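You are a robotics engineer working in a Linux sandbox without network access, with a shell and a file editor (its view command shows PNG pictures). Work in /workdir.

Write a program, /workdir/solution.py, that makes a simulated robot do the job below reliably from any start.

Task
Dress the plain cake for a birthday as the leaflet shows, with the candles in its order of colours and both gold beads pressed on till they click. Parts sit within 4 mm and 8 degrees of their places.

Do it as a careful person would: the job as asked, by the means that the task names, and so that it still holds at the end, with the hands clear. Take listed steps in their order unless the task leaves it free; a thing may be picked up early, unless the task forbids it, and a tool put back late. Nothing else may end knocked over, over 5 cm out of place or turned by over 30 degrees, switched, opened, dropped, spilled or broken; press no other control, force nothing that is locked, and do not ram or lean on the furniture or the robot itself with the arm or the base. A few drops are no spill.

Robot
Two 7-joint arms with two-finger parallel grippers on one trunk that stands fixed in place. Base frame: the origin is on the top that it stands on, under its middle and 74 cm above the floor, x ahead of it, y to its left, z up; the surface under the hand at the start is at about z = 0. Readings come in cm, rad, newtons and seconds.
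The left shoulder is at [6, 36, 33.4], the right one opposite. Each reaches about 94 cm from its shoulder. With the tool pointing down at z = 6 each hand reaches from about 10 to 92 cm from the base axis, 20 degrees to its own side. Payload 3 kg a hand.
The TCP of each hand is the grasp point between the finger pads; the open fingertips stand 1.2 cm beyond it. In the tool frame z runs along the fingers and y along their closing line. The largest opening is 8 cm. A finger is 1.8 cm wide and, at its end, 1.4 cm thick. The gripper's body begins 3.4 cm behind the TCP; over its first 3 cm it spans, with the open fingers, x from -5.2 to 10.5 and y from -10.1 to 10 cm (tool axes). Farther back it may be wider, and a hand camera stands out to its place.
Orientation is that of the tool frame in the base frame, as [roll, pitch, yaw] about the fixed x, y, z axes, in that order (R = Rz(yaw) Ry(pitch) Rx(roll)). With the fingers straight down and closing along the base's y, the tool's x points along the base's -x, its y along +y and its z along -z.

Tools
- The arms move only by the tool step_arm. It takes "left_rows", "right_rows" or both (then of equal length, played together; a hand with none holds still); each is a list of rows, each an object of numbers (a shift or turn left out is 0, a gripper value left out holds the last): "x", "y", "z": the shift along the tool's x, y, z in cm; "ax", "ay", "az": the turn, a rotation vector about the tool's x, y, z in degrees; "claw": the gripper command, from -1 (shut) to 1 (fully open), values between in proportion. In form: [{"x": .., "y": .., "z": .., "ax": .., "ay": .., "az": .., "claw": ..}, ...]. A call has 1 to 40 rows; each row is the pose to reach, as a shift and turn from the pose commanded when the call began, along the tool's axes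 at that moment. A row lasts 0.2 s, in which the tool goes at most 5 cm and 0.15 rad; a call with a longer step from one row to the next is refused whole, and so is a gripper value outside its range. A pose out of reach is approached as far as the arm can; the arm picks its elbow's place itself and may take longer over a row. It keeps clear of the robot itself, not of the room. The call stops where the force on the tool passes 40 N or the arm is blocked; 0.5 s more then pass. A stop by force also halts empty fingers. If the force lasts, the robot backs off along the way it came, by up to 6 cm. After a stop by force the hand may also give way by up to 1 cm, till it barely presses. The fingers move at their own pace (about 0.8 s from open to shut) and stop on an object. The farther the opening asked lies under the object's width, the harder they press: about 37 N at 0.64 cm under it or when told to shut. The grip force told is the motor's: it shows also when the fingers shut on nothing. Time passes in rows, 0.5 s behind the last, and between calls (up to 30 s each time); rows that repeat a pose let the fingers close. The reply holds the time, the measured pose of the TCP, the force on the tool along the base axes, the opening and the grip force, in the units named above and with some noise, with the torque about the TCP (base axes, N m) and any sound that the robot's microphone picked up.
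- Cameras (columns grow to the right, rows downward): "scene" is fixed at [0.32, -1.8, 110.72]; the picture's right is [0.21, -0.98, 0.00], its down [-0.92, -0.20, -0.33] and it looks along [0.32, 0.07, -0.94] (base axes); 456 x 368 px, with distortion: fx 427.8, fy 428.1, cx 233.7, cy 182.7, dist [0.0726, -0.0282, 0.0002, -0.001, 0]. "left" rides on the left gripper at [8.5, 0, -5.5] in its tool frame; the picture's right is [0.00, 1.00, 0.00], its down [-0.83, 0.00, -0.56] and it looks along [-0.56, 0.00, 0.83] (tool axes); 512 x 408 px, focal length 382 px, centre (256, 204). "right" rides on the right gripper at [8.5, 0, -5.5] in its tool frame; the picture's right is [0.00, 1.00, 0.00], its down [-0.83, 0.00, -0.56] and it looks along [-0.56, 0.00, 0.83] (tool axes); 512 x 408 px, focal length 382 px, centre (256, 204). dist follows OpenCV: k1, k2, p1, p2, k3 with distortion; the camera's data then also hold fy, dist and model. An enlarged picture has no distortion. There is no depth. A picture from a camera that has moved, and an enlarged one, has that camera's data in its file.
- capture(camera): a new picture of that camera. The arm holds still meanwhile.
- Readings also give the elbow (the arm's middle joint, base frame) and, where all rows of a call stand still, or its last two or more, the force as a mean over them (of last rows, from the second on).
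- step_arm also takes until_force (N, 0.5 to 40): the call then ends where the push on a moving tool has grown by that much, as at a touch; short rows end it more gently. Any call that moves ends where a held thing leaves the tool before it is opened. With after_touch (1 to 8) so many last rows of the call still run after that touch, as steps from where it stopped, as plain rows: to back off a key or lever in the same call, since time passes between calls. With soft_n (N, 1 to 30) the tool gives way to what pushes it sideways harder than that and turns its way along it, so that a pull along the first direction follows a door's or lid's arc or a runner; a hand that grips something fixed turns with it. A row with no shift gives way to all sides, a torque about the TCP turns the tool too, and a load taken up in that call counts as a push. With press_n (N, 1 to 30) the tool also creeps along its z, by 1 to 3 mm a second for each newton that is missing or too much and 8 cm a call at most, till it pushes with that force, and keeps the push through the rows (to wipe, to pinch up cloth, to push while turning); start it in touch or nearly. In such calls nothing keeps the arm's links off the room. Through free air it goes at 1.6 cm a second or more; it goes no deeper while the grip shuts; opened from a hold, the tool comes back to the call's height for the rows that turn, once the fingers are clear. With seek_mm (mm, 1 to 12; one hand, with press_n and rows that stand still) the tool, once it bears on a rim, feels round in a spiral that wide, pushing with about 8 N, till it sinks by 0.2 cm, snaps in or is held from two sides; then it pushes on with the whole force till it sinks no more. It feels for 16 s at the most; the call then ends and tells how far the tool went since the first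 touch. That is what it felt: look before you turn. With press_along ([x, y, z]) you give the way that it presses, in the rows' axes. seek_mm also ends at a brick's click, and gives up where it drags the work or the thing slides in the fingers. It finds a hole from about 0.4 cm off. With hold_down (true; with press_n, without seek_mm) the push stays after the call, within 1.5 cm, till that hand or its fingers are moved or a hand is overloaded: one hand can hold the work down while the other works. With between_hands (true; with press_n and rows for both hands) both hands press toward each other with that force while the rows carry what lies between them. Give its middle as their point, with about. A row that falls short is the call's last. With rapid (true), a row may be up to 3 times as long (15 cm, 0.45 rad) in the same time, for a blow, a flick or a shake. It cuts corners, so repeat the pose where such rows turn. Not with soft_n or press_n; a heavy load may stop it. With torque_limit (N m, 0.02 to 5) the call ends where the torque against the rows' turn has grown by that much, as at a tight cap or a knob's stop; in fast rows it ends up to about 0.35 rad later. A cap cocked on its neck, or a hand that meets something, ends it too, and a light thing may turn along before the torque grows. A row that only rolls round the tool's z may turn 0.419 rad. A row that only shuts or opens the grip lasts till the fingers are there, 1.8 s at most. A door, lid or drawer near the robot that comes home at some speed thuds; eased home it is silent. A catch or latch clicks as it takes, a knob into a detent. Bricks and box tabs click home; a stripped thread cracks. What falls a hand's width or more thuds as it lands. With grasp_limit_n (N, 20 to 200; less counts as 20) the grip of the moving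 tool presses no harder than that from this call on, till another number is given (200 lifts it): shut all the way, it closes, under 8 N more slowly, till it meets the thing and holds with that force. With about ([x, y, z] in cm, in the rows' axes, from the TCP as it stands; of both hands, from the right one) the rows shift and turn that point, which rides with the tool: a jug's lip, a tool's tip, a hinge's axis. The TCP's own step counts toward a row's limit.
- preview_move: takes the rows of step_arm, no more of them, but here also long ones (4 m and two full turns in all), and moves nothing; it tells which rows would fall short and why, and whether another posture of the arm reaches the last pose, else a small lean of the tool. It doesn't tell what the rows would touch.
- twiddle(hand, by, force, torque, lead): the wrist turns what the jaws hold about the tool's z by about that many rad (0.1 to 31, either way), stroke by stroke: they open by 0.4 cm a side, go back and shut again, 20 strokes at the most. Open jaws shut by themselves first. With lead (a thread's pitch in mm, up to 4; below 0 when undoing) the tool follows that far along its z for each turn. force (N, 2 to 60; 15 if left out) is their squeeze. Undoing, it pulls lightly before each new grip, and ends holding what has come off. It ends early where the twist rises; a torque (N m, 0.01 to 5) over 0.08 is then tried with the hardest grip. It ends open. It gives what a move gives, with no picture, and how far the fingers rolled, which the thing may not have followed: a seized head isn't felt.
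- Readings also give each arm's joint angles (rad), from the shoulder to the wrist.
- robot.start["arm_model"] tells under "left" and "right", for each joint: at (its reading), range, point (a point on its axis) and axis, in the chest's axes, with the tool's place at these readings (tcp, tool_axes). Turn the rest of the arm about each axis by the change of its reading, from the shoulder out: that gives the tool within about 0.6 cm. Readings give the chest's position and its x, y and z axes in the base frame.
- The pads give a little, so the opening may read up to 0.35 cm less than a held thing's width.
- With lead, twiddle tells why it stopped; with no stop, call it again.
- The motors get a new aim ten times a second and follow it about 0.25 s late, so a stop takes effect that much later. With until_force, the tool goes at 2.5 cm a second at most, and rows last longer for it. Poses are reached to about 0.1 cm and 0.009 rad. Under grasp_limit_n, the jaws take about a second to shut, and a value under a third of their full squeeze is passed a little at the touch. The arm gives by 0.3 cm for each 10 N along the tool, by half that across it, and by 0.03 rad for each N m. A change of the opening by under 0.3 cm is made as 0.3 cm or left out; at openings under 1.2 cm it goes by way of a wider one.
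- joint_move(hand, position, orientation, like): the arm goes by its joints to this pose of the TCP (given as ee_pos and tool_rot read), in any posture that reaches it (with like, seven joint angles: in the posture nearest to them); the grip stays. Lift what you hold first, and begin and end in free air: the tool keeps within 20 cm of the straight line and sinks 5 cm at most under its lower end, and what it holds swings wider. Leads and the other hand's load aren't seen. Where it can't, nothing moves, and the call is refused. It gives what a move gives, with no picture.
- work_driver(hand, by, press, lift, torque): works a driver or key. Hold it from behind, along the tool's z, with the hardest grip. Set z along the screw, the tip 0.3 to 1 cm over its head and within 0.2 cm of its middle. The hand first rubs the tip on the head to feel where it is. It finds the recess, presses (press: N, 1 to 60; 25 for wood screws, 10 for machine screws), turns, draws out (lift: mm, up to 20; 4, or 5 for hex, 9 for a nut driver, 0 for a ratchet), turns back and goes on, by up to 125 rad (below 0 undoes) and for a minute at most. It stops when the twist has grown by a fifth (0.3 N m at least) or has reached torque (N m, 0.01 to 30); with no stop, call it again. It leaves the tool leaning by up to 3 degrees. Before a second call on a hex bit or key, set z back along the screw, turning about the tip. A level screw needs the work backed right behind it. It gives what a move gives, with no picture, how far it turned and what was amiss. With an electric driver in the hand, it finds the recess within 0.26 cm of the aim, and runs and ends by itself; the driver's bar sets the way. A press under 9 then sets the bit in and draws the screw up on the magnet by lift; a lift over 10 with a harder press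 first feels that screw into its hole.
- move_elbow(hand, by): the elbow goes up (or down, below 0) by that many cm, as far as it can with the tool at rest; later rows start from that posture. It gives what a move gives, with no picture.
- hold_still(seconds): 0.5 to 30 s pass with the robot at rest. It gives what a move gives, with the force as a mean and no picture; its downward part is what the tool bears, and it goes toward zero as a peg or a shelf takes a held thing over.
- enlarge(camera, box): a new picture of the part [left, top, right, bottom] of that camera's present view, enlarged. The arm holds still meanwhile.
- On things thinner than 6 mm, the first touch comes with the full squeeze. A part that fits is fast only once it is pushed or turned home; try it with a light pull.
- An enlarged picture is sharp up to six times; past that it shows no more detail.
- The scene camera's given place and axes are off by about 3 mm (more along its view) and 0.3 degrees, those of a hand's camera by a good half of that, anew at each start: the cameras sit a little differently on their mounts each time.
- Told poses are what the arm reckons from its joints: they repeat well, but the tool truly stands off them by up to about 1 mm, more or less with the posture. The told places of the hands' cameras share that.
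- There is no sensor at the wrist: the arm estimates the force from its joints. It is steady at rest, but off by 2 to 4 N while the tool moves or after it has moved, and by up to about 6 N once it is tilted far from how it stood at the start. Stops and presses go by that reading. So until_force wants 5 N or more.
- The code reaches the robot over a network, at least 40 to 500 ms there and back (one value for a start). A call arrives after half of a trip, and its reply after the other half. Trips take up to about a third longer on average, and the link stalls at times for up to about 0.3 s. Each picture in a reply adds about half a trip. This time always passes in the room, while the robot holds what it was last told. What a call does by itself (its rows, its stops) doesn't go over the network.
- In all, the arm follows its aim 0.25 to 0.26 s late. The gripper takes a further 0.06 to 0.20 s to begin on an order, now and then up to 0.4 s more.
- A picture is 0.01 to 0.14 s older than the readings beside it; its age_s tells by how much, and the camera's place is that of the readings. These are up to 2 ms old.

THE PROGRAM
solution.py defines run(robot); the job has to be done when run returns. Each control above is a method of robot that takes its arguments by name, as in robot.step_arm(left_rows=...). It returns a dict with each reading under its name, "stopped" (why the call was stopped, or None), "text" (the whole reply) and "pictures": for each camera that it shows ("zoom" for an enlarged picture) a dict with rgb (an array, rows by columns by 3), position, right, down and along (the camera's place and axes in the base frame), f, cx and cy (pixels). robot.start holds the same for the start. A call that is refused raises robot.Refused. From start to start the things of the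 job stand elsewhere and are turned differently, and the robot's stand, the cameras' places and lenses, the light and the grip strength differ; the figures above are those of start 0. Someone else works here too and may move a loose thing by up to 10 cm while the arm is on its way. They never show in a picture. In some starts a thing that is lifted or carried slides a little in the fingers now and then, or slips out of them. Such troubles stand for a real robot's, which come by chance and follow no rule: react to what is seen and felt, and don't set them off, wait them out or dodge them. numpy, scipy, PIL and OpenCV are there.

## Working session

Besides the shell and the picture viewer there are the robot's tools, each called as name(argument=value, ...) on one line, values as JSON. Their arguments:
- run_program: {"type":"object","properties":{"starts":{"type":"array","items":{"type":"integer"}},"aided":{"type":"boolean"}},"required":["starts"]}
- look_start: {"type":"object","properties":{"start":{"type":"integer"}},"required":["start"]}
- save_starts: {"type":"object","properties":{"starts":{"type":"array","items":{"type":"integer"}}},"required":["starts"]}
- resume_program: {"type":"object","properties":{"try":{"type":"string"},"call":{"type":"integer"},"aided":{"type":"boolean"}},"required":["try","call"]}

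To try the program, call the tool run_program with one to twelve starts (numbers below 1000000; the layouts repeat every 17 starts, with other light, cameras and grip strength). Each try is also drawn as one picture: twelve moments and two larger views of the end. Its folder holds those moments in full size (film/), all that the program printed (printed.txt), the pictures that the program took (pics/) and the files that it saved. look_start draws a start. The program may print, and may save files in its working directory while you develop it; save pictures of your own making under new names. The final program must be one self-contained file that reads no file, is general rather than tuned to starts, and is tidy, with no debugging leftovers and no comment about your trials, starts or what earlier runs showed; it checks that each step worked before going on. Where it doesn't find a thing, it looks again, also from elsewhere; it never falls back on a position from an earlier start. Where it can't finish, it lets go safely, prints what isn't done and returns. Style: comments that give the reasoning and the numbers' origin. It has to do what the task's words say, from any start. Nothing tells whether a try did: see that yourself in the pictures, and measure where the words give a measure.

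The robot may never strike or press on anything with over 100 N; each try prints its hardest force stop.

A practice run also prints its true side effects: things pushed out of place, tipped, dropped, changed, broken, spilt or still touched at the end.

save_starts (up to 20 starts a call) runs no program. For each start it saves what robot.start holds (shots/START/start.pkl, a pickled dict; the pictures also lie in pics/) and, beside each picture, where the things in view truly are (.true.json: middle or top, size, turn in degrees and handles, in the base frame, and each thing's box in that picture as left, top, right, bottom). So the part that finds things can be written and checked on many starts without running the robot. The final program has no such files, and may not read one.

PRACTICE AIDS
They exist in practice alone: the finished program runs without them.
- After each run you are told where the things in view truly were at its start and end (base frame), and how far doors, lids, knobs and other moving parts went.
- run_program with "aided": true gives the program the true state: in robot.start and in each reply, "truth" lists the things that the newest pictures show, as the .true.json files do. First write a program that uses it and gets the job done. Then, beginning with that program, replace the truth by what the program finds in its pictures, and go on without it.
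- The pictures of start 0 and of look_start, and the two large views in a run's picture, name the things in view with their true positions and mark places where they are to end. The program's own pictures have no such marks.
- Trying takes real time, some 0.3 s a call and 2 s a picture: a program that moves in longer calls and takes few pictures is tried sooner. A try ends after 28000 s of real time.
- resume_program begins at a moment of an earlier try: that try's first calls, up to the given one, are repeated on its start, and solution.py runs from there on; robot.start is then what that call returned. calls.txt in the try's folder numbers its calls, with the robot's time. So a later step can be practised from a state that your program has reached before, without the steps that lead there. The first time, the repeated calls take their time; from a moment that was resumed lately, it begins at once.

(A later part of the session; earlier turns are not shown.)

```bash
cd /workdir; for d in runs/04[12]_*; do echo -n "${d#*start}:$(grep -c 'heard: snap' $d/log.txt)/$(grep -i HEARD $d/log.txt | grep -vc snap) "; done; echo; grep -h HEARD runs/04[12]_*/log.txt | grep -v snap | cut -c1-120; sed 's/  */ /g' runs/042_start226/log.txt | grep -B4 -A8 "not to be seen" | grep -v -e go_look -e examine | cut -c1-150; echo; sed 's/  */ /g' runs/042_start226/log.txt | grep -B8 -A16 "not seen to sit" | grep -v -e examine | cut -c1-170; echo;  sed 's/  */ /g' runs/042_start228/log.txt | grep -B4 -A6 "not seen to sit" | grep -v -e go_look -e examine | cut -c1-170;  echo;  sed 's/  */ /g' runs/042_start234/log.txt | grep -B4 -A8 "its place is not" | grep -v -e go_look -e examine | cut -c1-170
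```

```text
212:2/0 213:2/0 214:2/0 215:2/0 216:2/0 217:2/0 218:2/0 219:2/1 220:2/0 221:2/0 222:2/0 224:2/1 223:2/0 225:2/0 226:2/0 227:2/0 228:2/0 229:2/0 230:2/0 231:2/0 232:2/0 233:2/0 234:2/0 235:2/0 
 185   369   55   HEARD heard: thud
 243   355   68   HEARD heard: thud
 256 353 58 insert right [31. -6.6 21. ] p40 y38
 260 359 59 see_load -> True s0.35 d[-0.02 0. 0.01] a0.1 
 260 359 59 follow pole True d [-0.06 0.17 0. ] [30.85 -6.5 12.7 ] t0 s0.48 e1.0 
 264 364 60 see_load -> False s0.35 d[-0.02 0. 0.01] a0.1 
 266 367 60 TROUBLE in insert the bead is not to be seen in the hand
 267 368 60 insert right [30.9 -6.6 21.1] p40 y-22
 270 370 61 see_load -> True s0.58 d[-0.02 0. 0. ] a0.1 
 270 370 61 follow pole True d [-0.07 0.13 -0. ] [30.83 -6.54 12.7 ] t0 s0.48 e1.1 
 274 375 62 see_load -> False s0.58 d[-0.02 0. 0. ] a0.1 
 276 378 62 TROUBLE in insert the bead is not to be seen in the hand
 277 379 62 insert right [30.7 -6.4 21. ] p40 y118
 280 383 62 see_load -> True s0.49 d[-0.03 -0. -0. ] a0.2 
 280 383 62 follow pole True d [-0.11 0.18 0. ] [30.8 -6.49 12.7 ] t0 s0.46 e0.5 
 284 387 63 see_load -> True s0.55 d[-0.02 0. -0. ] a0.3 
 286 389 64 see_load -> True s0.55 d[-0.02 -0. -0. ] a0.4 
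 306 409 64 HEARD heard: snap
 307 410 64 press_bead -> (True, np.float64(-0.6103865142283631))
 311 414 64 follow bead True d [-0.03 0.21 -0.13] [30.84 -6.43 20.07] t3 s0.77 e2.0 

 765 1105 139 see_load -> True s0.81 d[0.05 0. 0.04] a0.8 
 765 1105 139 follow holder True d [ 0.03 0.04 -0.02] [31.16 -1.09 7.21] t0 s0.70 e3.8 
 768 1108 140 see_load -> True s0.80 d[0.05 0. 0.05] a0.9 
 770 1110 141 see_load -> True s0.81 d[0.04 0. 0.06] a0.9 
 773 1116 141 STOPPED step_arm stopped in row 4 (left hand): the force on the tool changed by as much as was asked; the commanded pose now lies on the row's line, as far 
 773 1116 141 push_home -> (np.True_, array([0.01, 0.01, 0.05]), array([ 2.1, -2.1, 2.5]))
 777 1121 141 follow candle False d [0. 0. 0.] [31.16 -1.08 11.36] t0 s0.00 e0.0 
 777 1121 141 sits -> ('purple candle', False, '[31.16 -1.08 11.36] t0 s0.00 e0.0', array([0., 0., 0.]), '')
 777 1121 141 TROUBLE in insert it is not seen to sit right
 777 1121 141 pick candle
 777 1121 141 study candle [31.16 -1.08 11.36] t0 s0.00 e0.0
 781 1130 141 go_look -> right [34.6 -3. 28.4] p34 y-30
 782 1130 142 TROUBLE in study the candle is no longer where it was
 784 1138 142 go_look -> right [38.5 11.6 31.5] p11 y-120
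 785 1138 142 follow candle True d [ 0.05 -0.08 0.13] [31.21 -1.16 11.49] t0 s0.74 e3.8 
 785 1138 142 sits -> ('purple candle', True, '[31.21 -1.16 11.49] t0 s0.74 e3.8', array([ 0.05, -0.08, 0.13]), '')
 785 1138 142 inspect 
 789 1149 142 go_look -> left [22.9 -6.8 32.7] p11 y15
 790 1149 142 follow pole True d [0. 0.17 0.03] [42.92 -6.64 12.73] t0 s0.43 e0.9 
 790 1149 142 sits -> ('left pole', True, '[42.92 -6.64 12.73] t0 s0.43 e0.9', array([0. , 0.17, 0.03]), '')
 790 1149 142 follow pole True d [0.06 0.09 0.04] [30.98 -6.33 12.74] t0 s0.85 e5.3 
 790 1149 142 sits -> ('right pole', True, '[30.98 -6.33 12.74] t0 s0.85 e5.3', array([0.06, 0.09, 0.04]), '')
 790 1149 142 follow banner True d [-0.02 -0.06 0. ] [36.94 -6.53 17.54] t1 s0.76 e18.4 
 790 1149 142 sits -> ('banner', True, '[36.94 -6.53 17.54] t1 s0.76 e18.4', array([-0.02, -0.06, 0. ]), '')
 790 1149 142 follow bead True d [ 0. -0.02 0.01] [42.94 -6.62 20.23] t0 s0.80 e1.1 

 715 1115 154 see_load -> True s0.84 d[-0.02 0.01 -0.04] a0.5 
 717 1120 154 push_home -> (np.True_, array([-0.08, -0. , 0.15]), array([ 1.9, -0.8, 0.2]))
 721 1125 154 follow candle False d [0. 0. 0.] [34.87 1.72 11.45] t0 s0.00 e0.0 
 721 1125 154 sits -> ('purple candle', False, '[34.87 1.72 11.45] t0 s0.00 e0.0', array([0., 0., 0.]), '')
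 721 1125 154 TROUBLE in insert it is not seen to sit right
 721 1125 154 pick candle
 721 1125 154 study candle [34.87 1.72 11.45] t0 s0.00 e0.0
 730 1139 155 study -> [34.91 1.6 11.12] t2 s0.70 e4.0 
 730 1139 155 inspect 

 248 390 79 shut_on -> 1.56 of 1.71
 251 394 79 insert left [39.6 5.8 19.7] p90 y-120
 256 403 81 see_load -> True s0.81 d[0.01 0.02 0.01] a0.2 
 256 403 81 follow pole False d [0. 0. 0.] [39.26 5.2 12.71] t0 s0.00 e0.0 
 257 405 81 TROUBLE in insert its place is not where it was
 264 417 82 insert left [39.2 6. 19.7] p90 y-96
 269 430 83 see_load -> True s0.84 d[0.01 0.02 0.01] a0.5 
 269 430 83 follow pole True d [ 0.1 -0.04 0.02] [39.3 5.19 12.72] t0 s0.74 e0.8 
 273 434 84 see_load -> True s0.63 d[0.01 0.02 0.01] a0.7 
 275 436 85 see_load -> True s0.66 d[-0.01 0.01 -0. ] a0.7 
 285 447 85 HEARD heard: snap
 286 448 85 press_bead -> (True, np.float64(-0.02100909349991653))
```

```bash
cd /workdir && ls && wc -l src/* && cat build.py
```

```text
build.py
data
dev
last.sh
mont.py
pics
rep.py
runs
shots
solution.py
src
start0
v
   106 src/p1_base.py
   342 src/p2_fit.py
   252 src/p3_body.py
   283 src/p4_parts.py
   196 src/p5_arm.py
   311 src/p6_scene.py
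   462 src/p7_plan.py
   633 src/p8_job.py
  2585 total
import sys,glob
s=''.join(open(f).read() for f in sorted(glob.glob('/workdir/src/p*.py')))
if 'dev' in sys.argv: s+='\n\n'+open('/workdir/dev/hooks.py').read()
for a in sys.argv[1:]:
    if a.endswith('.py'): s+='\n\n'+open(a).read()
compile(s,'solution.py','exec')
open('/workdir/solution.py','w').write(s); print(s.count('\n'),'lines')
Run 036 (aided 2,4,7,9,10,11,14,15,16): all ok but 4 (bead by right base: 'left hand fell short')
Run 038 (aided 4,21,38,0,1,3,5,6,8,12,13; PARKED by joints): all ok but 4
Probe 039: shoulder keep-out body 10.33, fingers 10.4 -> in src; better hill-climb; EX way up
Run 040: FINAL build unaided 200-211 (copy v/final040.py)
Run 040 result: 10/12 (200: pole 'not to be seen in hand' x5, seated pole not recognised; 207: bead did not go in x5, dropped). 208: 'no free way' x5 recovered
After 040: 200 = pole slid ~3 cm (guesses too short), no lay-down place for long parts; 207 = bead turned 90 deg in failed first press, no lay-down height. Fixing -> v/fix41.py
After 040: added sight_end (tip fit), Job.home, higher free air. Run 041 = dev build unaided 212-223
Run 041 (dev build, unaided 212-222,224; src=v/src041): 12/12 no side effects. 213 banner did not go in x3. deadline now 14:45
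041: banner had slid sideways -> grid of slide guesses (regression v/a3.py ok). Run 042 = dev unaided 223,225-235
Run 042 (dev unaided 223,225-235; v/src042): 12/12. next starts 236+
```

```bash
cd /workdir && cat src/p8_job.py
```

```text
# ---------------------------------------------------------------- the job

class Place:
    """Where one part belongs: in a hole of the cake, or on the parts that fill other places."""

    def __init__(self, name, kind, colour=None, hole=None, on=(), after=()):
        self.name, self.kind, self.colour, self.hole, self.on = name, kind, colour or kind.colours[0], hole, on
        self.needs, self.part = [*on, *after], None

    def marks(self, scene):
        """The things whose poses fix this place."""
        return [place.part for place in self.on] or [scene.cake]

    def mouths(self, scene):
        """The points at which the part first meets what takes it."""
        if self.on:
            return np.array([apply(part.estimate.T, EZ * part.kind.shape.solids[0].high[2])
                             for part in self.marks(scene)])
        return apply(scene.cake.estimate.T, [(*self.hole, CAKE_TOP)])

    def goal(self, scene):
        mouths = self.mouths(scene)
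        along = mouths[-1] - mouths[0] if len(mouths) > 1 else scene.cake.estimate.T[:3, 0]
        return pose(mouths.mean(0) - EZ * self.kind.entry, turn_z(np.arctan2(along[1], along[0])))

    def holds(self, scene, part):
        """Whether a part sits here. In its hole it slides home by itself; out of it, it leans or is over 1 cm high."""
        near = norm(part.estimate.centre - apply(self.goal(scene), self.kind.shape.centre)) < 0.6
        return near and (part.clicked if self.kind is BEAD else angle_between(part.estimate.T[:3, 2], EZ) < 8 * DEG)

    def is_bare(self, scene, view):
        """Whether the pink ring shows that a holder would cover. By its edges alone it passes for the holder's cup."""
        if self.kind is not HOLDER:
            return False
        ring = apply(scene.cake.estimate.T, circle_edges((*self.hole, CAKE_TOP), 0.68, 0.1, 1, 0)[:, :3])
        seen = [nearest_colour(tint_at(view, point[None]), ('white', 'pink', *CANDLE_COLOURS)) for point in ring]
        return seen.count('pink') > len(seen) / 6

    def expected(self, scene, depth_doubt):
        """Where a part that sits here must be, give or take the fit's play and the arm's error."""
        goal = self.goal(scene)
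        return Estimate.about(self.kind.shape, goal, (0.08, 0.08, depth_doubt), np.array([0.5, 0.5, 0.3]) * DEG,
                              pivot=goal[:3, 3] + EZ * self.kind.entry)


class Job:
    # Places on the table to look down on. The first three show its middle and both sides; the rest, its fringes.
    OUTLOOKS = [np.array((x, y, 0.0)) for x, y in ((36, 0), (36, -30), (36, 30), (22, -12), (22, 12), (48, -42),
                                                   (48, 42), (24, -54), (24, 54), (44, 0))]
    ROUNDS = 14     # steps (picks, hand-overs, tries to place) that one part may take

    def __init__(self, robot):
        self.arms = {side: Arm(robot, side) for side in SHOULDER}
        self.scene, self.places = Scene(robot.start['pictures']['scene']['position']), []
        self.shunned = []       # the (side, tool pose) pairs that have been tried for the present place
        self.refuted = []       # the (kind, centre) pairs of finds that a closer look has not borne out
        self.last_seen, self.cake_in_doubt = None, False

    # ------------------------------------------------------------ getting about

    def travel(self, arm, joints, make_room=True):
        """Takes an arm through free air; the other one first gets out of its way."""
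        other = self.arms[OTHER[arm.side]]
        if make_room:
            self.travel(other, PARKED, make_room=False)
        if apart(arm.side, arm.joints, joints) < 1:
            return
        for tries_left in range(5, -1, -1):
            try:
                for stop in Router(arm, joints, self.scene.world() + other.body()).stops():
                    arm.swing(stop)
                    self.check_load(arm)
                break
            except Blocked as blocked:
                if arm.is_at(forward(arm.side, joints)[0]):
                    break
                self.scene.barred.append((arm.side, blocked.joints))
                if not tries_left or not self.scene.world().allows(arm.side, joints):
                    raise
        arm.rest()
        self.check_load(arm)

    def check_load(self, arm):
        """If the part has slipped out, it is noted as lying somewhere below the hand."""
        if arm.has_lost():
            part = arm.let_go(arm.grip.opening)
            self.lose(part, part.estimate.centre)
            raise Trouble(f'the {part.kind.name} slipped out of the hand')

    def lose(self, part, near):
        self.scene.parts = [other for other in self.scene.parts if other is not part]
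        self.last_seen = self.scene.surface(near)

    def refute(self, part):
        """A part has been moved, or it never was one. Others are looked for before the same find counts again."""
        self.refuted.append((part.kind, part.estimate.centre))
        self.lose(part, part.estimate.centre)

    def go_look(self, target, distance, slants, facing=None, without=None):
        """Brings a free hand's camera to look at a target, and returns that arm."""
        free = [arm for arm in self.arms.values() if not arm.part]
        arm, joints = viewpoint(free, self.scene.world(without), target, distance, slants, facing)
        self.travel(arm, joints)
        return arm

    # ------------------------------------------------------------ finding things

    def find_leaflet(self):
        """Finds the leaflet, which stands at the back of the table, and returns the candles' colours in its order."""
        for y in (0, 20, -20, 40, -40, 10, -10):
            with contextlib.suppress(*TROUBLES):
                return self.read_leaflet(y)
            self.scene.leaflet = None
        raise Trouble('the leaflet could not be read')

    def read_leaflet(self, y):
        arm = self.go_look(np.array([42, y, 27.0]), 30, (42, 35), facing=np.pi)
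        view = arm.picture()
        arm.calibrate(view)
        lean = turn(EX * LEAFLET_LEAN)
        guesses = [Estimate.about(LEAFLET, pose((x, y + dy, 0.8), turn_z((yaw - 90) * DEG) @ lean),
                                  (1, 2.5, 0.1), (0.005, 0.005, 2 * DEG))
                   for x in range(40, 59, 3) for dy in (-16, -8, 0, 8, 16) for yaw in (-8, -4, 0, 4, 8)]
        self.scene.leaflet = fit = best_fits(guesses, view, 6)[0]
        drawn = apply(fit.T, DRAWN_CANDLES)
        if fit.support <= 0.35 or not view.shows(view.project(drawn), 20).all():
            raise Trouble('the leaflet is not in view')
        view = arm.picture(drawn, 8)
        fit = fit.loosened(0.1).fitted([view])
        stroke = np.outer(np.linspace(-0.5, 0.5, 11), EY)
        readings = []
        # The strokes are 4 mm wide, so a few sideways shifts are tried and the clearest reading is kept.
        for shift in np.linspace(-0.2, 0.2, 9):
            seen = np.array([tint_at(view, apply(fit.T, at + stroke + EX * shift)) for at in DRAWN_CANDLES])
            match = (seen - seen.mean(0)) @ unit([TINTS[colour] for colour in CANDLE_COLOURS]).T
            order = linear_sum_assignment(-match)[1]
            readings.append((match[range(5), order].min(), [CANDLE_COLOURS[i] for i in order]))
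        clarity, order = max(readings)
        if clarity <= 0.1:
            raise Trouble('its colours are unclear')
        return order

    def look_for_cake(self, arm, view):
        middle = rosette_ring(view)
        return self.scene.fit_cake(arm.picture([middle + EZ * CAKE_TOP], 9), middle)

    def find_cake_again(self):
        for place in [self.scene.cake.estimate.centre] + self.OUTLOOKS[:3]:
            arm = self.go_look(place, 50, (0, 15, 30))
            if self.look_for_cake(arm, arm.picture()):
                return
        raise Trouble('the cake cannot be found')

    def find_board(self, near):
        arm = self.go_look(near, 50, (0, 10, 20))
        for T, half in patches(arm.picture(), 'teal', 0.8, 1):
            if half.min() > 11 and norm(T[:2, 3] - near[:2]) < 20:
                if board := self.scene.fit_board(arm.picture([T[:3, 3]], 16), T):
                    # What stands in a rack shows best from the side.
                    slots, T = apply(self.scene.boards[board], board.slots) + EZ * 5, self.scene.boards[board]
                    arm = self.go_look(slots.mean(0), 38, (30, 20, 40, 10), np.arctan2(-T[1, 1], -T[0, 1]))
                    return self.scene.take_stock(arm.picture(slots, 7), board)

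    def find_tray(self, near):
        arm = self.go_look(near, 45, (0, 10, 20))
        for T, half in patches(arm.picture(), 'blue', TRAY_TOP, 3)[:1]:
            self.scene.fit_tray(arm.picture([T[:3, 3] + EZ * TRAY_TOP], 11), T)

    def survey(self):
        """Finds the cake, the tray and the boards with what stands in their racks."""
        for count, place in enumerate(self.OUTLOOKS):
            if count >= 3 and self.scene.cake and len(self.scene.boards) == len(BOARDS):
                return
            with contextlib.suppress(*TROUBLES):
                self.survey_round(place)
        if not self.scene.cake:
            raise Trouble('the cake cannot be found')

    def survey_round(self, place):
        arm = self.go_look(place, 55, (0, 10, 20))
        view = arm.picture()
        arm.calibrate(view)
        if not self.scene.cake:
            self.look_for_cake(arm, view)
        for T, half in patches(view, 'teal', 0.8, 1):
            if half.min() > 5 and all(norm(T[:3, 3] - known[:3, 3]) > 16 for known in self.scene.boards.values()):
                self.find_board(T[:3, 3])
        for T, half in patches(view, 'blue', TRAY_TOP, 3)[:1] if self.scene.tray is None else ():
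            self.find_tray(T[:3, 3])

    def missing(self):
        """The kind and colour of each part that the job needs and whose whereabouts are not known."""
        wanted = [(place.kind, place.colour) for place in self.places]
        for part in self.scene.parts + [arm.part for arm in self.arms.values() if arm.part]:
            if (part.kind, part.colour) in wanted:
                wanted.remove((part.kind, part.colour))
        return wanted

    def search(self, outlooks, cake_weight):
        """Looks down from one place after another till no loose part is missing."""
        for place, height, slants in outlooks:
            if not self.missing():
                return
            with contextlib.suppress(*TROUBLES):
                self.scan(self.go_look(place, height, slants), cake_weight)

    def scan(self, arm, cake_weight):
        view = arm.picture()
        for colour in dict.fromkeys(colour for _, colour in self.missing()):
            for spot in itertools.islice(self.scene.spots(view, colour, cake_weight), 8):
                kinds = dict.fromkeys(kind for kind, wanted in self.missing() if wanted == colour)
                if not kinds:
                    break
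                self.examine(arm, spot, kinds, colour)

    def examine(self, arm, spot, kinds, colour):
        view = arm.picture([spot + EZ], 2.5 * max(kind.shape.reach for kind in kinds))
        fit, kind = max(((self.scene.identify(view, kind, spot)[0], kind) for kind in kinds),
                        key=lambda entry: entry[0].evidence)
        refuted = any(k is kind and norm(at - fit.centre) < 2 for k, at in self.refuted)
        new = not refuted and not self.scene.is_taken(fit.centre)
        # From above, a holder has much the outline of a bead.
        if fit.support > 0.5 and fit.evidence > 1.5 and has_colour(view, kind, fit.T, colour) and new:
            self.scene.parts.append(Part(kind, colour, fit))

    def search_everywhere(self, near=None):
        """The cake is full of gleams and pink, so it is searched only near where a part was lost, or late."""
        if near is not None:
            self.search([(near, 42, (0, 10, 20)), (near, 36, (35, 25))], 0.3)
        self.search([(place, 55, (0, 10, 20)) for place in self.OUTLOOKS[2::-1] + self.OUTLOOKS[3:5]], 0)
        self.search([(place, 50, (10, 0, 20)) for place in self.OUTLOOKS], 0.3)

    def is_filled(self, place):
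        """Looks whether a part that has gone missing has slid into its place by itself."""
        part = Part(place.kind, place.colour, place.expected(self.scene, 0.2))
        # Till the picture tells, the arms have to keep clear of it.
        self.scene.parts.append(part)
        try:
            arm = self.go_look(part.estimate.centre, 34, (45, 35, 55), without=part)
            view = arm.picture(apply(part.estimate.T, part.kind.shape.box), 1.5)
            if (self.sits(view, part, place) and part.estimate.support > 0.5
                    and has_colour(view, part.kind, part.estimate.T, part.colour)):
                place.part, part.place = part, place
        finally:
            if not place.part:
                self.scene.parts.remove(part)
        return place.part is part

    def study(self, part):
        """Makes sure how a loose part lies: from above, then aslant till one reading stands out."""
        kind, centre = part.kind, part.estimate.centre
        distance = 20 + 1.5 * kind.shape.reach
        try:
            arm = self.go_look(centre, distance, (0, 10, 20, 30, 45), without=part)
        except Trouble:
            self.refute(part)
            raise
        view = arm.picture([centre], kind.shape.reach + 2.5)
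        rivals, reading = self.scene.identify(view, kind, self.scene.surface(centre), part), 1
        for turned in (0, 2, -2) if rivals[0].support > 0.45 else ():
            T = rivals[0].T
            # A banner is looked at from its flat side, anything else from its foot's.
            side = -T[:3, 2] if kind.round else T[:3, 1] * np.sign(T[:3, 1] @ (view.eye - rivals[0].centre + EX))
            facing = np.arctan2(side[1], side[0]) + turned if turned or np.hypot(*side[:2]) > 0.4 else None
            try:
                arm = self.go_look(rivals[0].centre, distance, (40, 30, 50, 20), facing, part)
            except Trouble:
                continue
            view = arm.picture([rivals[0].centre], kind.shape.reach + 1.5)
            rivals = best_fits([rival.loosened(0.12, 2 * DEG) for rival in rivals], view, 5, self.scene.screens(part))
            unlike = [rival for rival in rivals if angle_between(rival.T[:3, 2], rivals[0].T[:3, 2]) > 15 * DEG
                      and (kind.round or abs(rival.T[:3, 2] @ rivals[0].T[:3, 2]) < 0.9)]
            # Glare may wash out the banner's words, which alone tell its top from its foot.
            reading = uprightness(view, rivals[0]) if kind is BANNER else 1
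            if (rivals[0].support > 0.5 and abs(reading) > 0.28
                    and all(rivals[0].evidence > rival.evidence + 1 for rival in unlike)):
                break
        if rivals[0].support < 0.45 or self.scene.is_taken(rivals[0].centre, part):
            self.refute(part)
            raise Trouble(f'the {kind.name} is no longer where it was')
< truncated lines 281-351 >
... 0.35

    def hand_over(self, giver, meeting):
        taker, part, grip = self.arms[OTHER[giver.side]], giver.part, meeting.grip
        self.travel(giver, meeting.giver)
        taker.open_to(grip.opening)
        self.travel(taker, meeting.taker, make_room=False)
        giver.rest()
        self.see_load(giver, giver.picture(), [taker.screen()])
        part.estimate, start = giver.held.moved(giver.tool).loosened(0.1), taker.tool
        try:
            for short, stray in ((2, (0.4, 8 * DEG)), (0, None)):
                view = taker.picture(apply(part.estimate.T, part.kind.shape.box), 1)
                if not part.follow(view, [giver.screen()], stray):
                    raise Trouble(f'the {part.kind.name} is not to be seen in the other hand')
                giver.held = part.estimate.moved(inverse(giver.tool))
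                target = aim(start, part.kind, part.estimate.T, grip.held)
                if hand_world(giver.tool, giver.opening).hand_room(target[None], grip.opening, 1).min() <= 0:
                    raise Trouble('the hands need a new plan')
                taker.reach(target @ pose(-EZ * short), guard=12)
            taker.shut_on(part, grip)
        except TROUBLES:
            taker.open_to(grip.opening)
            taker.glide(start)
            giver.rest()
            raise
        giver.let_go(giver.grip.opening)
        giver.glide(giver.tool @ pose(-EZ * BACK), 1.0)
        self.travel(giver, PARKED, make_room=False)

    def lay_down(self, arm, stance):
        self.travel(arm, stance.joints)
        # The guard ends the way down if the part meets the table early.
        arm.reach(shifted(stance.tool, EZ * stance.rise))
        arm.glide(stance.tool, 0.2, guard=6)
        self.check_load(arm)
        self.scene.parts.append(arm.let_go(for_leaving(arm.grip).opening))
        arm.withdraw(stance)

    def look_ahead(self, arm, place, marks, stray=None):
        """Measures the held part, and the things that fix its place, in one picture. Tells whether they are there."""
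        shape = place.kind.shape
        points = np.vstack([place.mouths(self.scene), apply(arm.tool @ arm.held.T, shape.box)])
        view = arm.picture(points, 1.5) if place.on else arm.picture()
        if not self.see_load(arm, view, self.scene.screens()):
            raise Trouble(f'the {place.kind.name} is not to be seen in the hand')
        return all([mark.follow(view, self.scene.screens(mark) + [(shape, arm.tool @ arm.held.T)], stray)
                    for mark in marks])

    def sight_place(self, arm, place, stance):
        """Finds a place exactly, from high enough for the held part not to hide it."""
        for under in place.on:
            under.part.estimate = under.expected(self.scene, 0.03)
        # A slanting camera may have to come lower to show the place at all.
        if not arm.outlook().shows(arm.outlook().project(place.mouths(self.scene)), 40).all():
            self.look_ahead(arm, place, [])
            arm.reach(shifted(self.home(arm, place, stance), EZ * (place.kind.slide + stance.rise)))
        start, asides = arm.tool, [0]
        if place.kind is BANNER:
            # The camera looks along the banner, which hides the poles unless the hand steps aside.
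            world = self.scene.world()
            asides = [y for y in (3.5, -3.5) if world.hand_room((start @ pose(EY * y))[None], 1, 2).min() > 1] or [0]
        for y, stray in zip(asides, (NUDGED, None)):
            if y:
                arm.reach(start @ pose(EY * y))
            if not self.look_ahead(arm, place, place.marks(self.scene), stray) and stray:
                self.cake_in_doubt = True
                raise Trouble('its place is not where it was')
        if place.kind is BEAD:
            self.sight_end(arm, place.on[0].part)

    def sight_end(self, arm, pole):
        """Measures a pole's end by itself: a fit of the whole pole, seen from above, may put it 3 mm too far off."""
        guess = Estimate.about(POLE_END, pole.estimate.T, (0.16, 0.16, 0.04), 0)
        fit = best_fits([guess], arm.picture([guess.centre], 1.6), 1, [(BEAD.shape, arm.tool @ arm.held.T)])[0]
        if fit.support > 0.45 and fit.exposed > 2:
            pole.estimate.T = fit.T

    def home(self, arm, place, stance):
        """The tool's pose in which the part, as it now sits in the fingers, is in its place."""
        home = aim(stance.tool, place.kind, place.goal(self.scene), arm.held.T)
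        self.keep_to_plan(arm, shifted(home, EZ * place.kind.slide), stance, for_leaving(arm.grip).opening)
        return home

    def line_up(self, arm, place, stance):
        """Brings the part to 4 mm over its place. Returns the tool's pose at home."""
        self.sight_place(arm, place, stance)
        # One camera tells least well how far off the part is, so a second and third try allow for that either way.
        ahead = unit((arm.tool @ MOUNT)[:3, 2] * (1, 1, 0)) * (0, 0.15, -0.15)[(arm.setbacks - 1) % 3]
        for count, gap in enumerate((2.0, 0.4, 0.4, 0.4)):
            if count > 1:
                self.look_ahead(arm, place, [] if place.on else place.marks(self.scene))
            home = shifted(self.home(arm, place, stance), ahead)
            over = shifted(home, EZ * (place.kind.entry + gap))
            miss = (over - arm.tool) @ arm.held.T[:, 3]
            if count > 1 and norm(miss[:2]) < 0.05 and abs(miss[2]) < 0.2:
                break
            arm.reach(over, 1.0)
        return home

    def press_bead(self, arm, home):
        """Pushes the bead down its pole a millimetre at a time till it clicks, which takes 25 N at the most."""
        idle, start, clicks, pushed = arm.force[2], arm.tool, arm.clicks, 0
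        while arm.clicks == clicks and arm.force[2] - idle < 32 and pushed < 3.6:
            step = 0.12 if arm.force[2] - idle > 4 or arm.tool[2, 3] < home[2, 3] + 0.6 else 0.25
            arm.glide(shifted(arm.tool, -EZ * step))
            pushed += step
            # The bead slides freely till it is home, and the pole then sinks a millimetre a newton. So a push that
            # builds up any higher means that the bead sits on the pole's end, and more would turn it in the fingers.
            if arm.force[2] - idle > 7 and arm.tool[2, 3] > home[2, 3] - 0.05:
                break
        # Pressed all the way down, it is home even if the click was not heard.
        bottomed = arm.force[2] - idle >= 32 and abs(arm.tool[2, 3] - home[2, 3]) < 0.25
        # The arm is a spring: it is eased back before the fingers open.
        arm.rise(max(pushed - (start[2, 3] - arm.tool[2, 3]), 0))
        return bottomed or arm.clicks > clicks

    def push_home(self, arm, kind, home):
        """Lowers a loosely fitting part, the first bit slowly. Once it is well in, it may slide the rest by itself."""
        idle = arm.force[2]
        for left, step, guard in ((kind.entry - 0.5, 0.08, 6), (kind.slide, 0.25, 8)):
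            if arm.glide(shifted(home, EZ * left), step, guard)['stopped']:
                break
        return arm.tool[2, 3] - home[2, 3] < 0.5 * kind.entry and arm.force[2] - idle < 10

    def insert(self, arm, place, stance):
        self.shunned.append((arm.side, stance.tool))
        self.travel(arm, stance.joints)
        kind, part = place.kind, arm.part
        try:
            home = self.line_up(arm, place, stance)
            went_in = self.press_bead(arm, home) if kind is BEAD else self.push_home(arm, kind, home)
            # A part that has slipped out this close to its place may well have slid into it.
            if not went_in and not arm.has_lost():
                raise Trouble('it did not go in')
            part.clicked = went_in and kind is BEAD
            self.scene.parts.append(arm.let_go(for_leaving(arm.grip).opening))
        finally:
            arm.withdraw(stance)
        view = arm.picture(apply(place.goal(self.scene), kind.shape.box), 1.5)
        if not self.sits(view, part, place) and not part.clicked:
            raise Trouble('it is not seen to sit right')
        place.part, part.place = part, place

    def sits(self, view, part, place):
        part.estimate = place.expected(self.scene, 0.2)
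        return (part.follow(view, self.scene.screens(part), (0.4, 3 * DEG)) and place.holds(self.scene, part)
                and not place.is_bare(self.scene, view))

    def fill(self, place):
        """Gets one place filled, deciding anew after each step from what is known then."""
        self.shunned, troubles = [], []
        for _ in range(self.ROUNDS):
            try:
                self.advance(place)
                troubles.clear()
            except TROUBLES as trouble:
                print(f'{place.name}: {trouble}')
                troubles.append(str(trouble))
            # The same trouble five times running will not go away; it may once other parts are out of the way.
            if place.part or troubles[-5:].count(troubles and troubles[-1]) == 5:
                break
        self.empty_hands()

    def advance(self, place):
        for arm in self.arms.values():
            if arm.part:
                arm.rest()
                self.check_load(arm)
        if self.cake_in_doubt:
            self.cake_in_doubt = False
            self.find_cake_again()
        arm = next((arm for arm in self.arms.values() if arm.part), None)
        if arm is None:
            with contextlib.suppress(*TROUBLES):
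                if (place.kind, place.colour) in self.missing() and self.is_filled(place):
                    return
            for board, T in list(self.scene.boards.items()):
                if board.kind is place.kind and (place.kind, place.colour) in self.missing():
                    self.find_board(T[:3, 3])
            if (place.kind, place.colour) in self.missing():
                self.search_everywhere(self.last_seen)
            parts = [part for part in self.scene.parts
                     if not part.place and (part.kind, part.colour) == (place.kind, place.colour)]
            if not parts:
                self.refuted.clear()
                raise Trouble('it cannot be found')
            goal = place.goal(self.scene)[:3, 3]
            part = min(parts, key=lambda part: norm(part.estimate.centre - goal) + 8 * part.failures)
            part.failures += 1
            return self.pick(part, place)
        planner = Planner(self.scene, arm.part, place.goal(self.scene), self.shunned)
        grip = arm.grip._replace(held=arm.held.T)
        arm.setbacks += 1
        if arm.setbacks <= 3 and (stance := planner.placing(arm.side, grip)):
            self.insert(arm, place, stance)
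        elif arm.setbacks <= 4 and (meeting := planner.handing_over(arm.side, grip)):
            self.hand_over(arm, meeting)
        elif stance := planner.laying_down(arm.side, grip, afresh=arm.setbacks > 3):
            self.lay_down(arm, stance)
        elif arm.setbacks <= 6 and (stance := planner.placing(arm.side, grip, anyhow=True)):
            self.insert(arm, place, stance)
        elif stance := planner.laying_down(arm.side, grip, anyhow=True):
            self.lay_down(arm, stance)
        else:
            raise Trouble('there is no way on with this grip')

    def empty_hands(self):
        """Puts down what is still held: at an open place if there is a way, or else gently straight below."""
        for arm in self.arms.values():
            if arm.part:
                planner = Planner(self.scene, arm.part, None, [])
                with contextlib.suppress(*TROUBLES):
                    if stance := planner.laying_down(arm.side, arm.grip._replace(held=arm.held.T), anyhow=True):
                        self.lay_down(arm, stance)
            if arm.part:
                drop = arm.tool[2, 3] - self.scene.surface(arm.tool[:3, 3])[2]
                arm.glide(shifted(arm.tool, -EZ * drop), 1.0, guard=6)
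                self.scene.parts.append(arm.let_go(arm.grip.opening))
                arm.rise(10)

    # ------------------------------------------------------------ the whole

    def lay_out(self, colours):
        """The places in the leaflet's order. The arc is filled from its middle, where fingers have the least room."""
        poles = [Place(f'{side} pole', POLE, hole=hole) for side, hole in zip(('left', 'right'), POLE_HOLES)]
        banner = Place('banner', BANNER, on=poles)
        beads = [Place(f'bead on the {pole.name}', BEAD, on=[pole], after=[banner]) for pole in poles]
        holders = [Place(f'holder {i + 1}', HOLDER, hole=hole) for i, hole in enumerate(HOLDER_HOLES)]
        candles = [Place(f'{colour} candle', CANDLE, colour, on=[holder]) for colour, holder in zip(colours, holders)]
        self.places = [*poles, banner, *beads] + [row[i] for row in (holders, candles) for i in (2, 1, 3, 0, 4)]

    def inspect(self):
        """Looks at the work from up to four sides. A part that none of them shows in its place is to be done again."""
        doubtful = [place for place in self.places if place.part]
        for facing in (np.pi, 2, -2, None):
            if not doubtful:
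                return
            with contextlib.suppress(*TROUBLES):
                middle = self.scene.cake.estimate.centre + EZ * 5
                view = self.go_look(middle, 34, (45, 35, 55), facing).picture([middle], 12)
                doubtful = [place for place in doubtful if not self.sits(view, place.part, place)]
                if len(doubtful) > len(self.places) / 2:
                    self.find_cake_again()
        # What carries a part that is seen to sit right must sit right itself.
        for place in doubtful[::-1]:
            if not any(place in other.needs and other.part for other in self.places):
                place.part.place = None
                place.part = None

    def dress_cake(self):
        for arm in self.arms.values():
            arm.rise(14)
        self.lay_out(self.find_leaflet())
        self.survey()
        self.search_everywhere()
        for _ in range(3):
            for place in self.places:
                if not place.part and all(other.part for other in place.needs):
                    self.fill(place)
            self.inspect()
            if all(place.part for place in self.places):
                return

    def finish(self):
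        """Lets go of everything, clears the hands and tells what is not done."""
        with contextlib.suppress(*TROUBLES):
            self.empty_hands()
        for arm in self.arms.values():
            with contextlib.suppress(*TROUBLES):
                self.travel(arm, PARKED, make_room=False)
        undone = [place.name for place in self.places if not place.part] if self.places else ['everything']
        print('Not done: ' + ', '.join(undone) if undone else 'The cake is dressed.')


def run(robot):
    job = Job(robot)
    try:
        job.dress_cake()
    except TROUBLES as trouble:
        print('Stopped:', trouble)
    finally:
        job.finish()
```

```bash
cd /workdir && sed -n 278,355p src/p8_job.py
```

```text
        if rivals[0].support < 0.45 or self.scene.is_taken(rivals[0].centre, part):
            self.refute(part)
            raise Trouble(f'the {kind.name} is no longer where it was')
        part.estimate, part.eye = self.scene.settled(rivals[0], kind), view.eye
        # One that stands is seldom upside down, so that takes a clear reading.
        if reading < -0.25 * abs(part.estimate.T[2, 2]):
            part.estimate.T = part.estimate.T @ pose(2 * kind.shape.centre, turn_y(np.pi))

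    # ------------------------------------------------------------ handling a part

    def pick(self, part, place):
        if not part.racked:
            self.study(part)
        if place.holds(self.scene, part):
            place.part, part.place = part, place
            return
        if part.clicked:
            raise Trouble('it is fast on a pole that is out of place')
        kind = part.kind
        part.origin = part.estimate.T
        part.crowded = elbow_room(self.scene.world(part), part.estimate.centre[None])[0] < 7
        planner = Planner(self.scene, part, place.goal(self.scene), self.shunned)
        # A part that is hemmed in gets a rough grip only at the second time of asking; its neighbours may go first.
        plan = planner.picking() or (part.failures > 1 and not part.racked and planner.rough_picking())
        if not plan:
            raise Trouble(f'there is no way to take the {kind.name}')
        side, grip, stance = plan
        arm = self.arms[side]
        self.shunned.append((side, stance.tool))
        self.travel(arm, stance.joints)
        arm.open_to(grip.opening)
        try:
            for above, stray in ((stance.rise, NUDGED), (0, None)):
                view, screens = arm.picture(apply(part.estimate.T, kind.shape.box), 1), self.scene.screens(part)
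                # From some heights a finger hides a small part; that picture then tells nothing.
                if part.estimate.in_view(view, screens)[3].sum() > 2 and not part.follow(view, screens, stray):
                    if part.racked:
                        self.lose(part, part.estimate.centre)
                    raise Trouble(f'the {kind.name} has moved')
                target = aim(stance.tool, kind, part.estimate.T, grip.held)
                # Hard by a shoulder, a slightly shallower grip is better than one that the robot refuses.
                lack = SNUG + 0.02 - room_to_shoulders(hand_points(target, grip.opening))
                target = shifted(target, outward(target) * np.clip(lack, 0, 0.2))
                self.keep_to_plan(arm, target, stance, grip.opening, part)
                arm.reach(shifted(target, EZ * above))
            arm.shut_on(part, grip)
            part.racked = False
            self.scene.parts.remove(part)
        except TROUBLES:
            arm.open_to(grip.opening)
            raise
        finally:
            arm.withdraw(stance)
        self.check_load(arm)

    def keep_to_plan(self, arm, target, stance, opening, part=None):
        """A corrected pose may differ a little from the planned one, as long as the hand still has room."""
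        shift = norm(target[:3, 3] - stance.tool[:3, 3])
        twist = Rotation.from_matrix(target[:3, :3].T @ stance.tool[:3, :3]).magnitude()
        tips, rest = self.scene.world(part).hand_room(shifted(target, EZ * 0.15)[None], opening, 1)[:, 0]
        if shift > 1 or twist > 12 * DEG or tips <= 0 or rest < -0.05:
            raise Trouble(f'the {arm.side} hand needs a new plan')

    def see_load(self, arm, view, screens):
        """Measures how the part sits in the fingers now; it may have slid or turned between the pads."""
        self.check_load(arm)
        fit = best_fits([arm.held.loosened(0.01, 0.1 * DEG).favoured(0).moved(arm.tool)], view, 1, screens)[0]
        slid = best_fits([guess.moved(arm.tool) for guess in arm.slides()], view, 12, screens)[0]
        # Of so many guesses one always suits a little better by chance. A real slide gains a sixth of the edges.
        if slid.evidence > fit.evidence + 0.13 * max(fit.exposed, slid.exposed, 8):
            fit = slid
        if fit.support > 0.35:
            arm.held = fit.moved(inverse(arm.tool))
        return fit.support > 0.35

    def hand_over(self, giver, meeting):
        taker, part, grip = self.arms[OTHER[giver.side]], giver.part, meeting.grip
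        self.travel(giver, meeting.giver)
```

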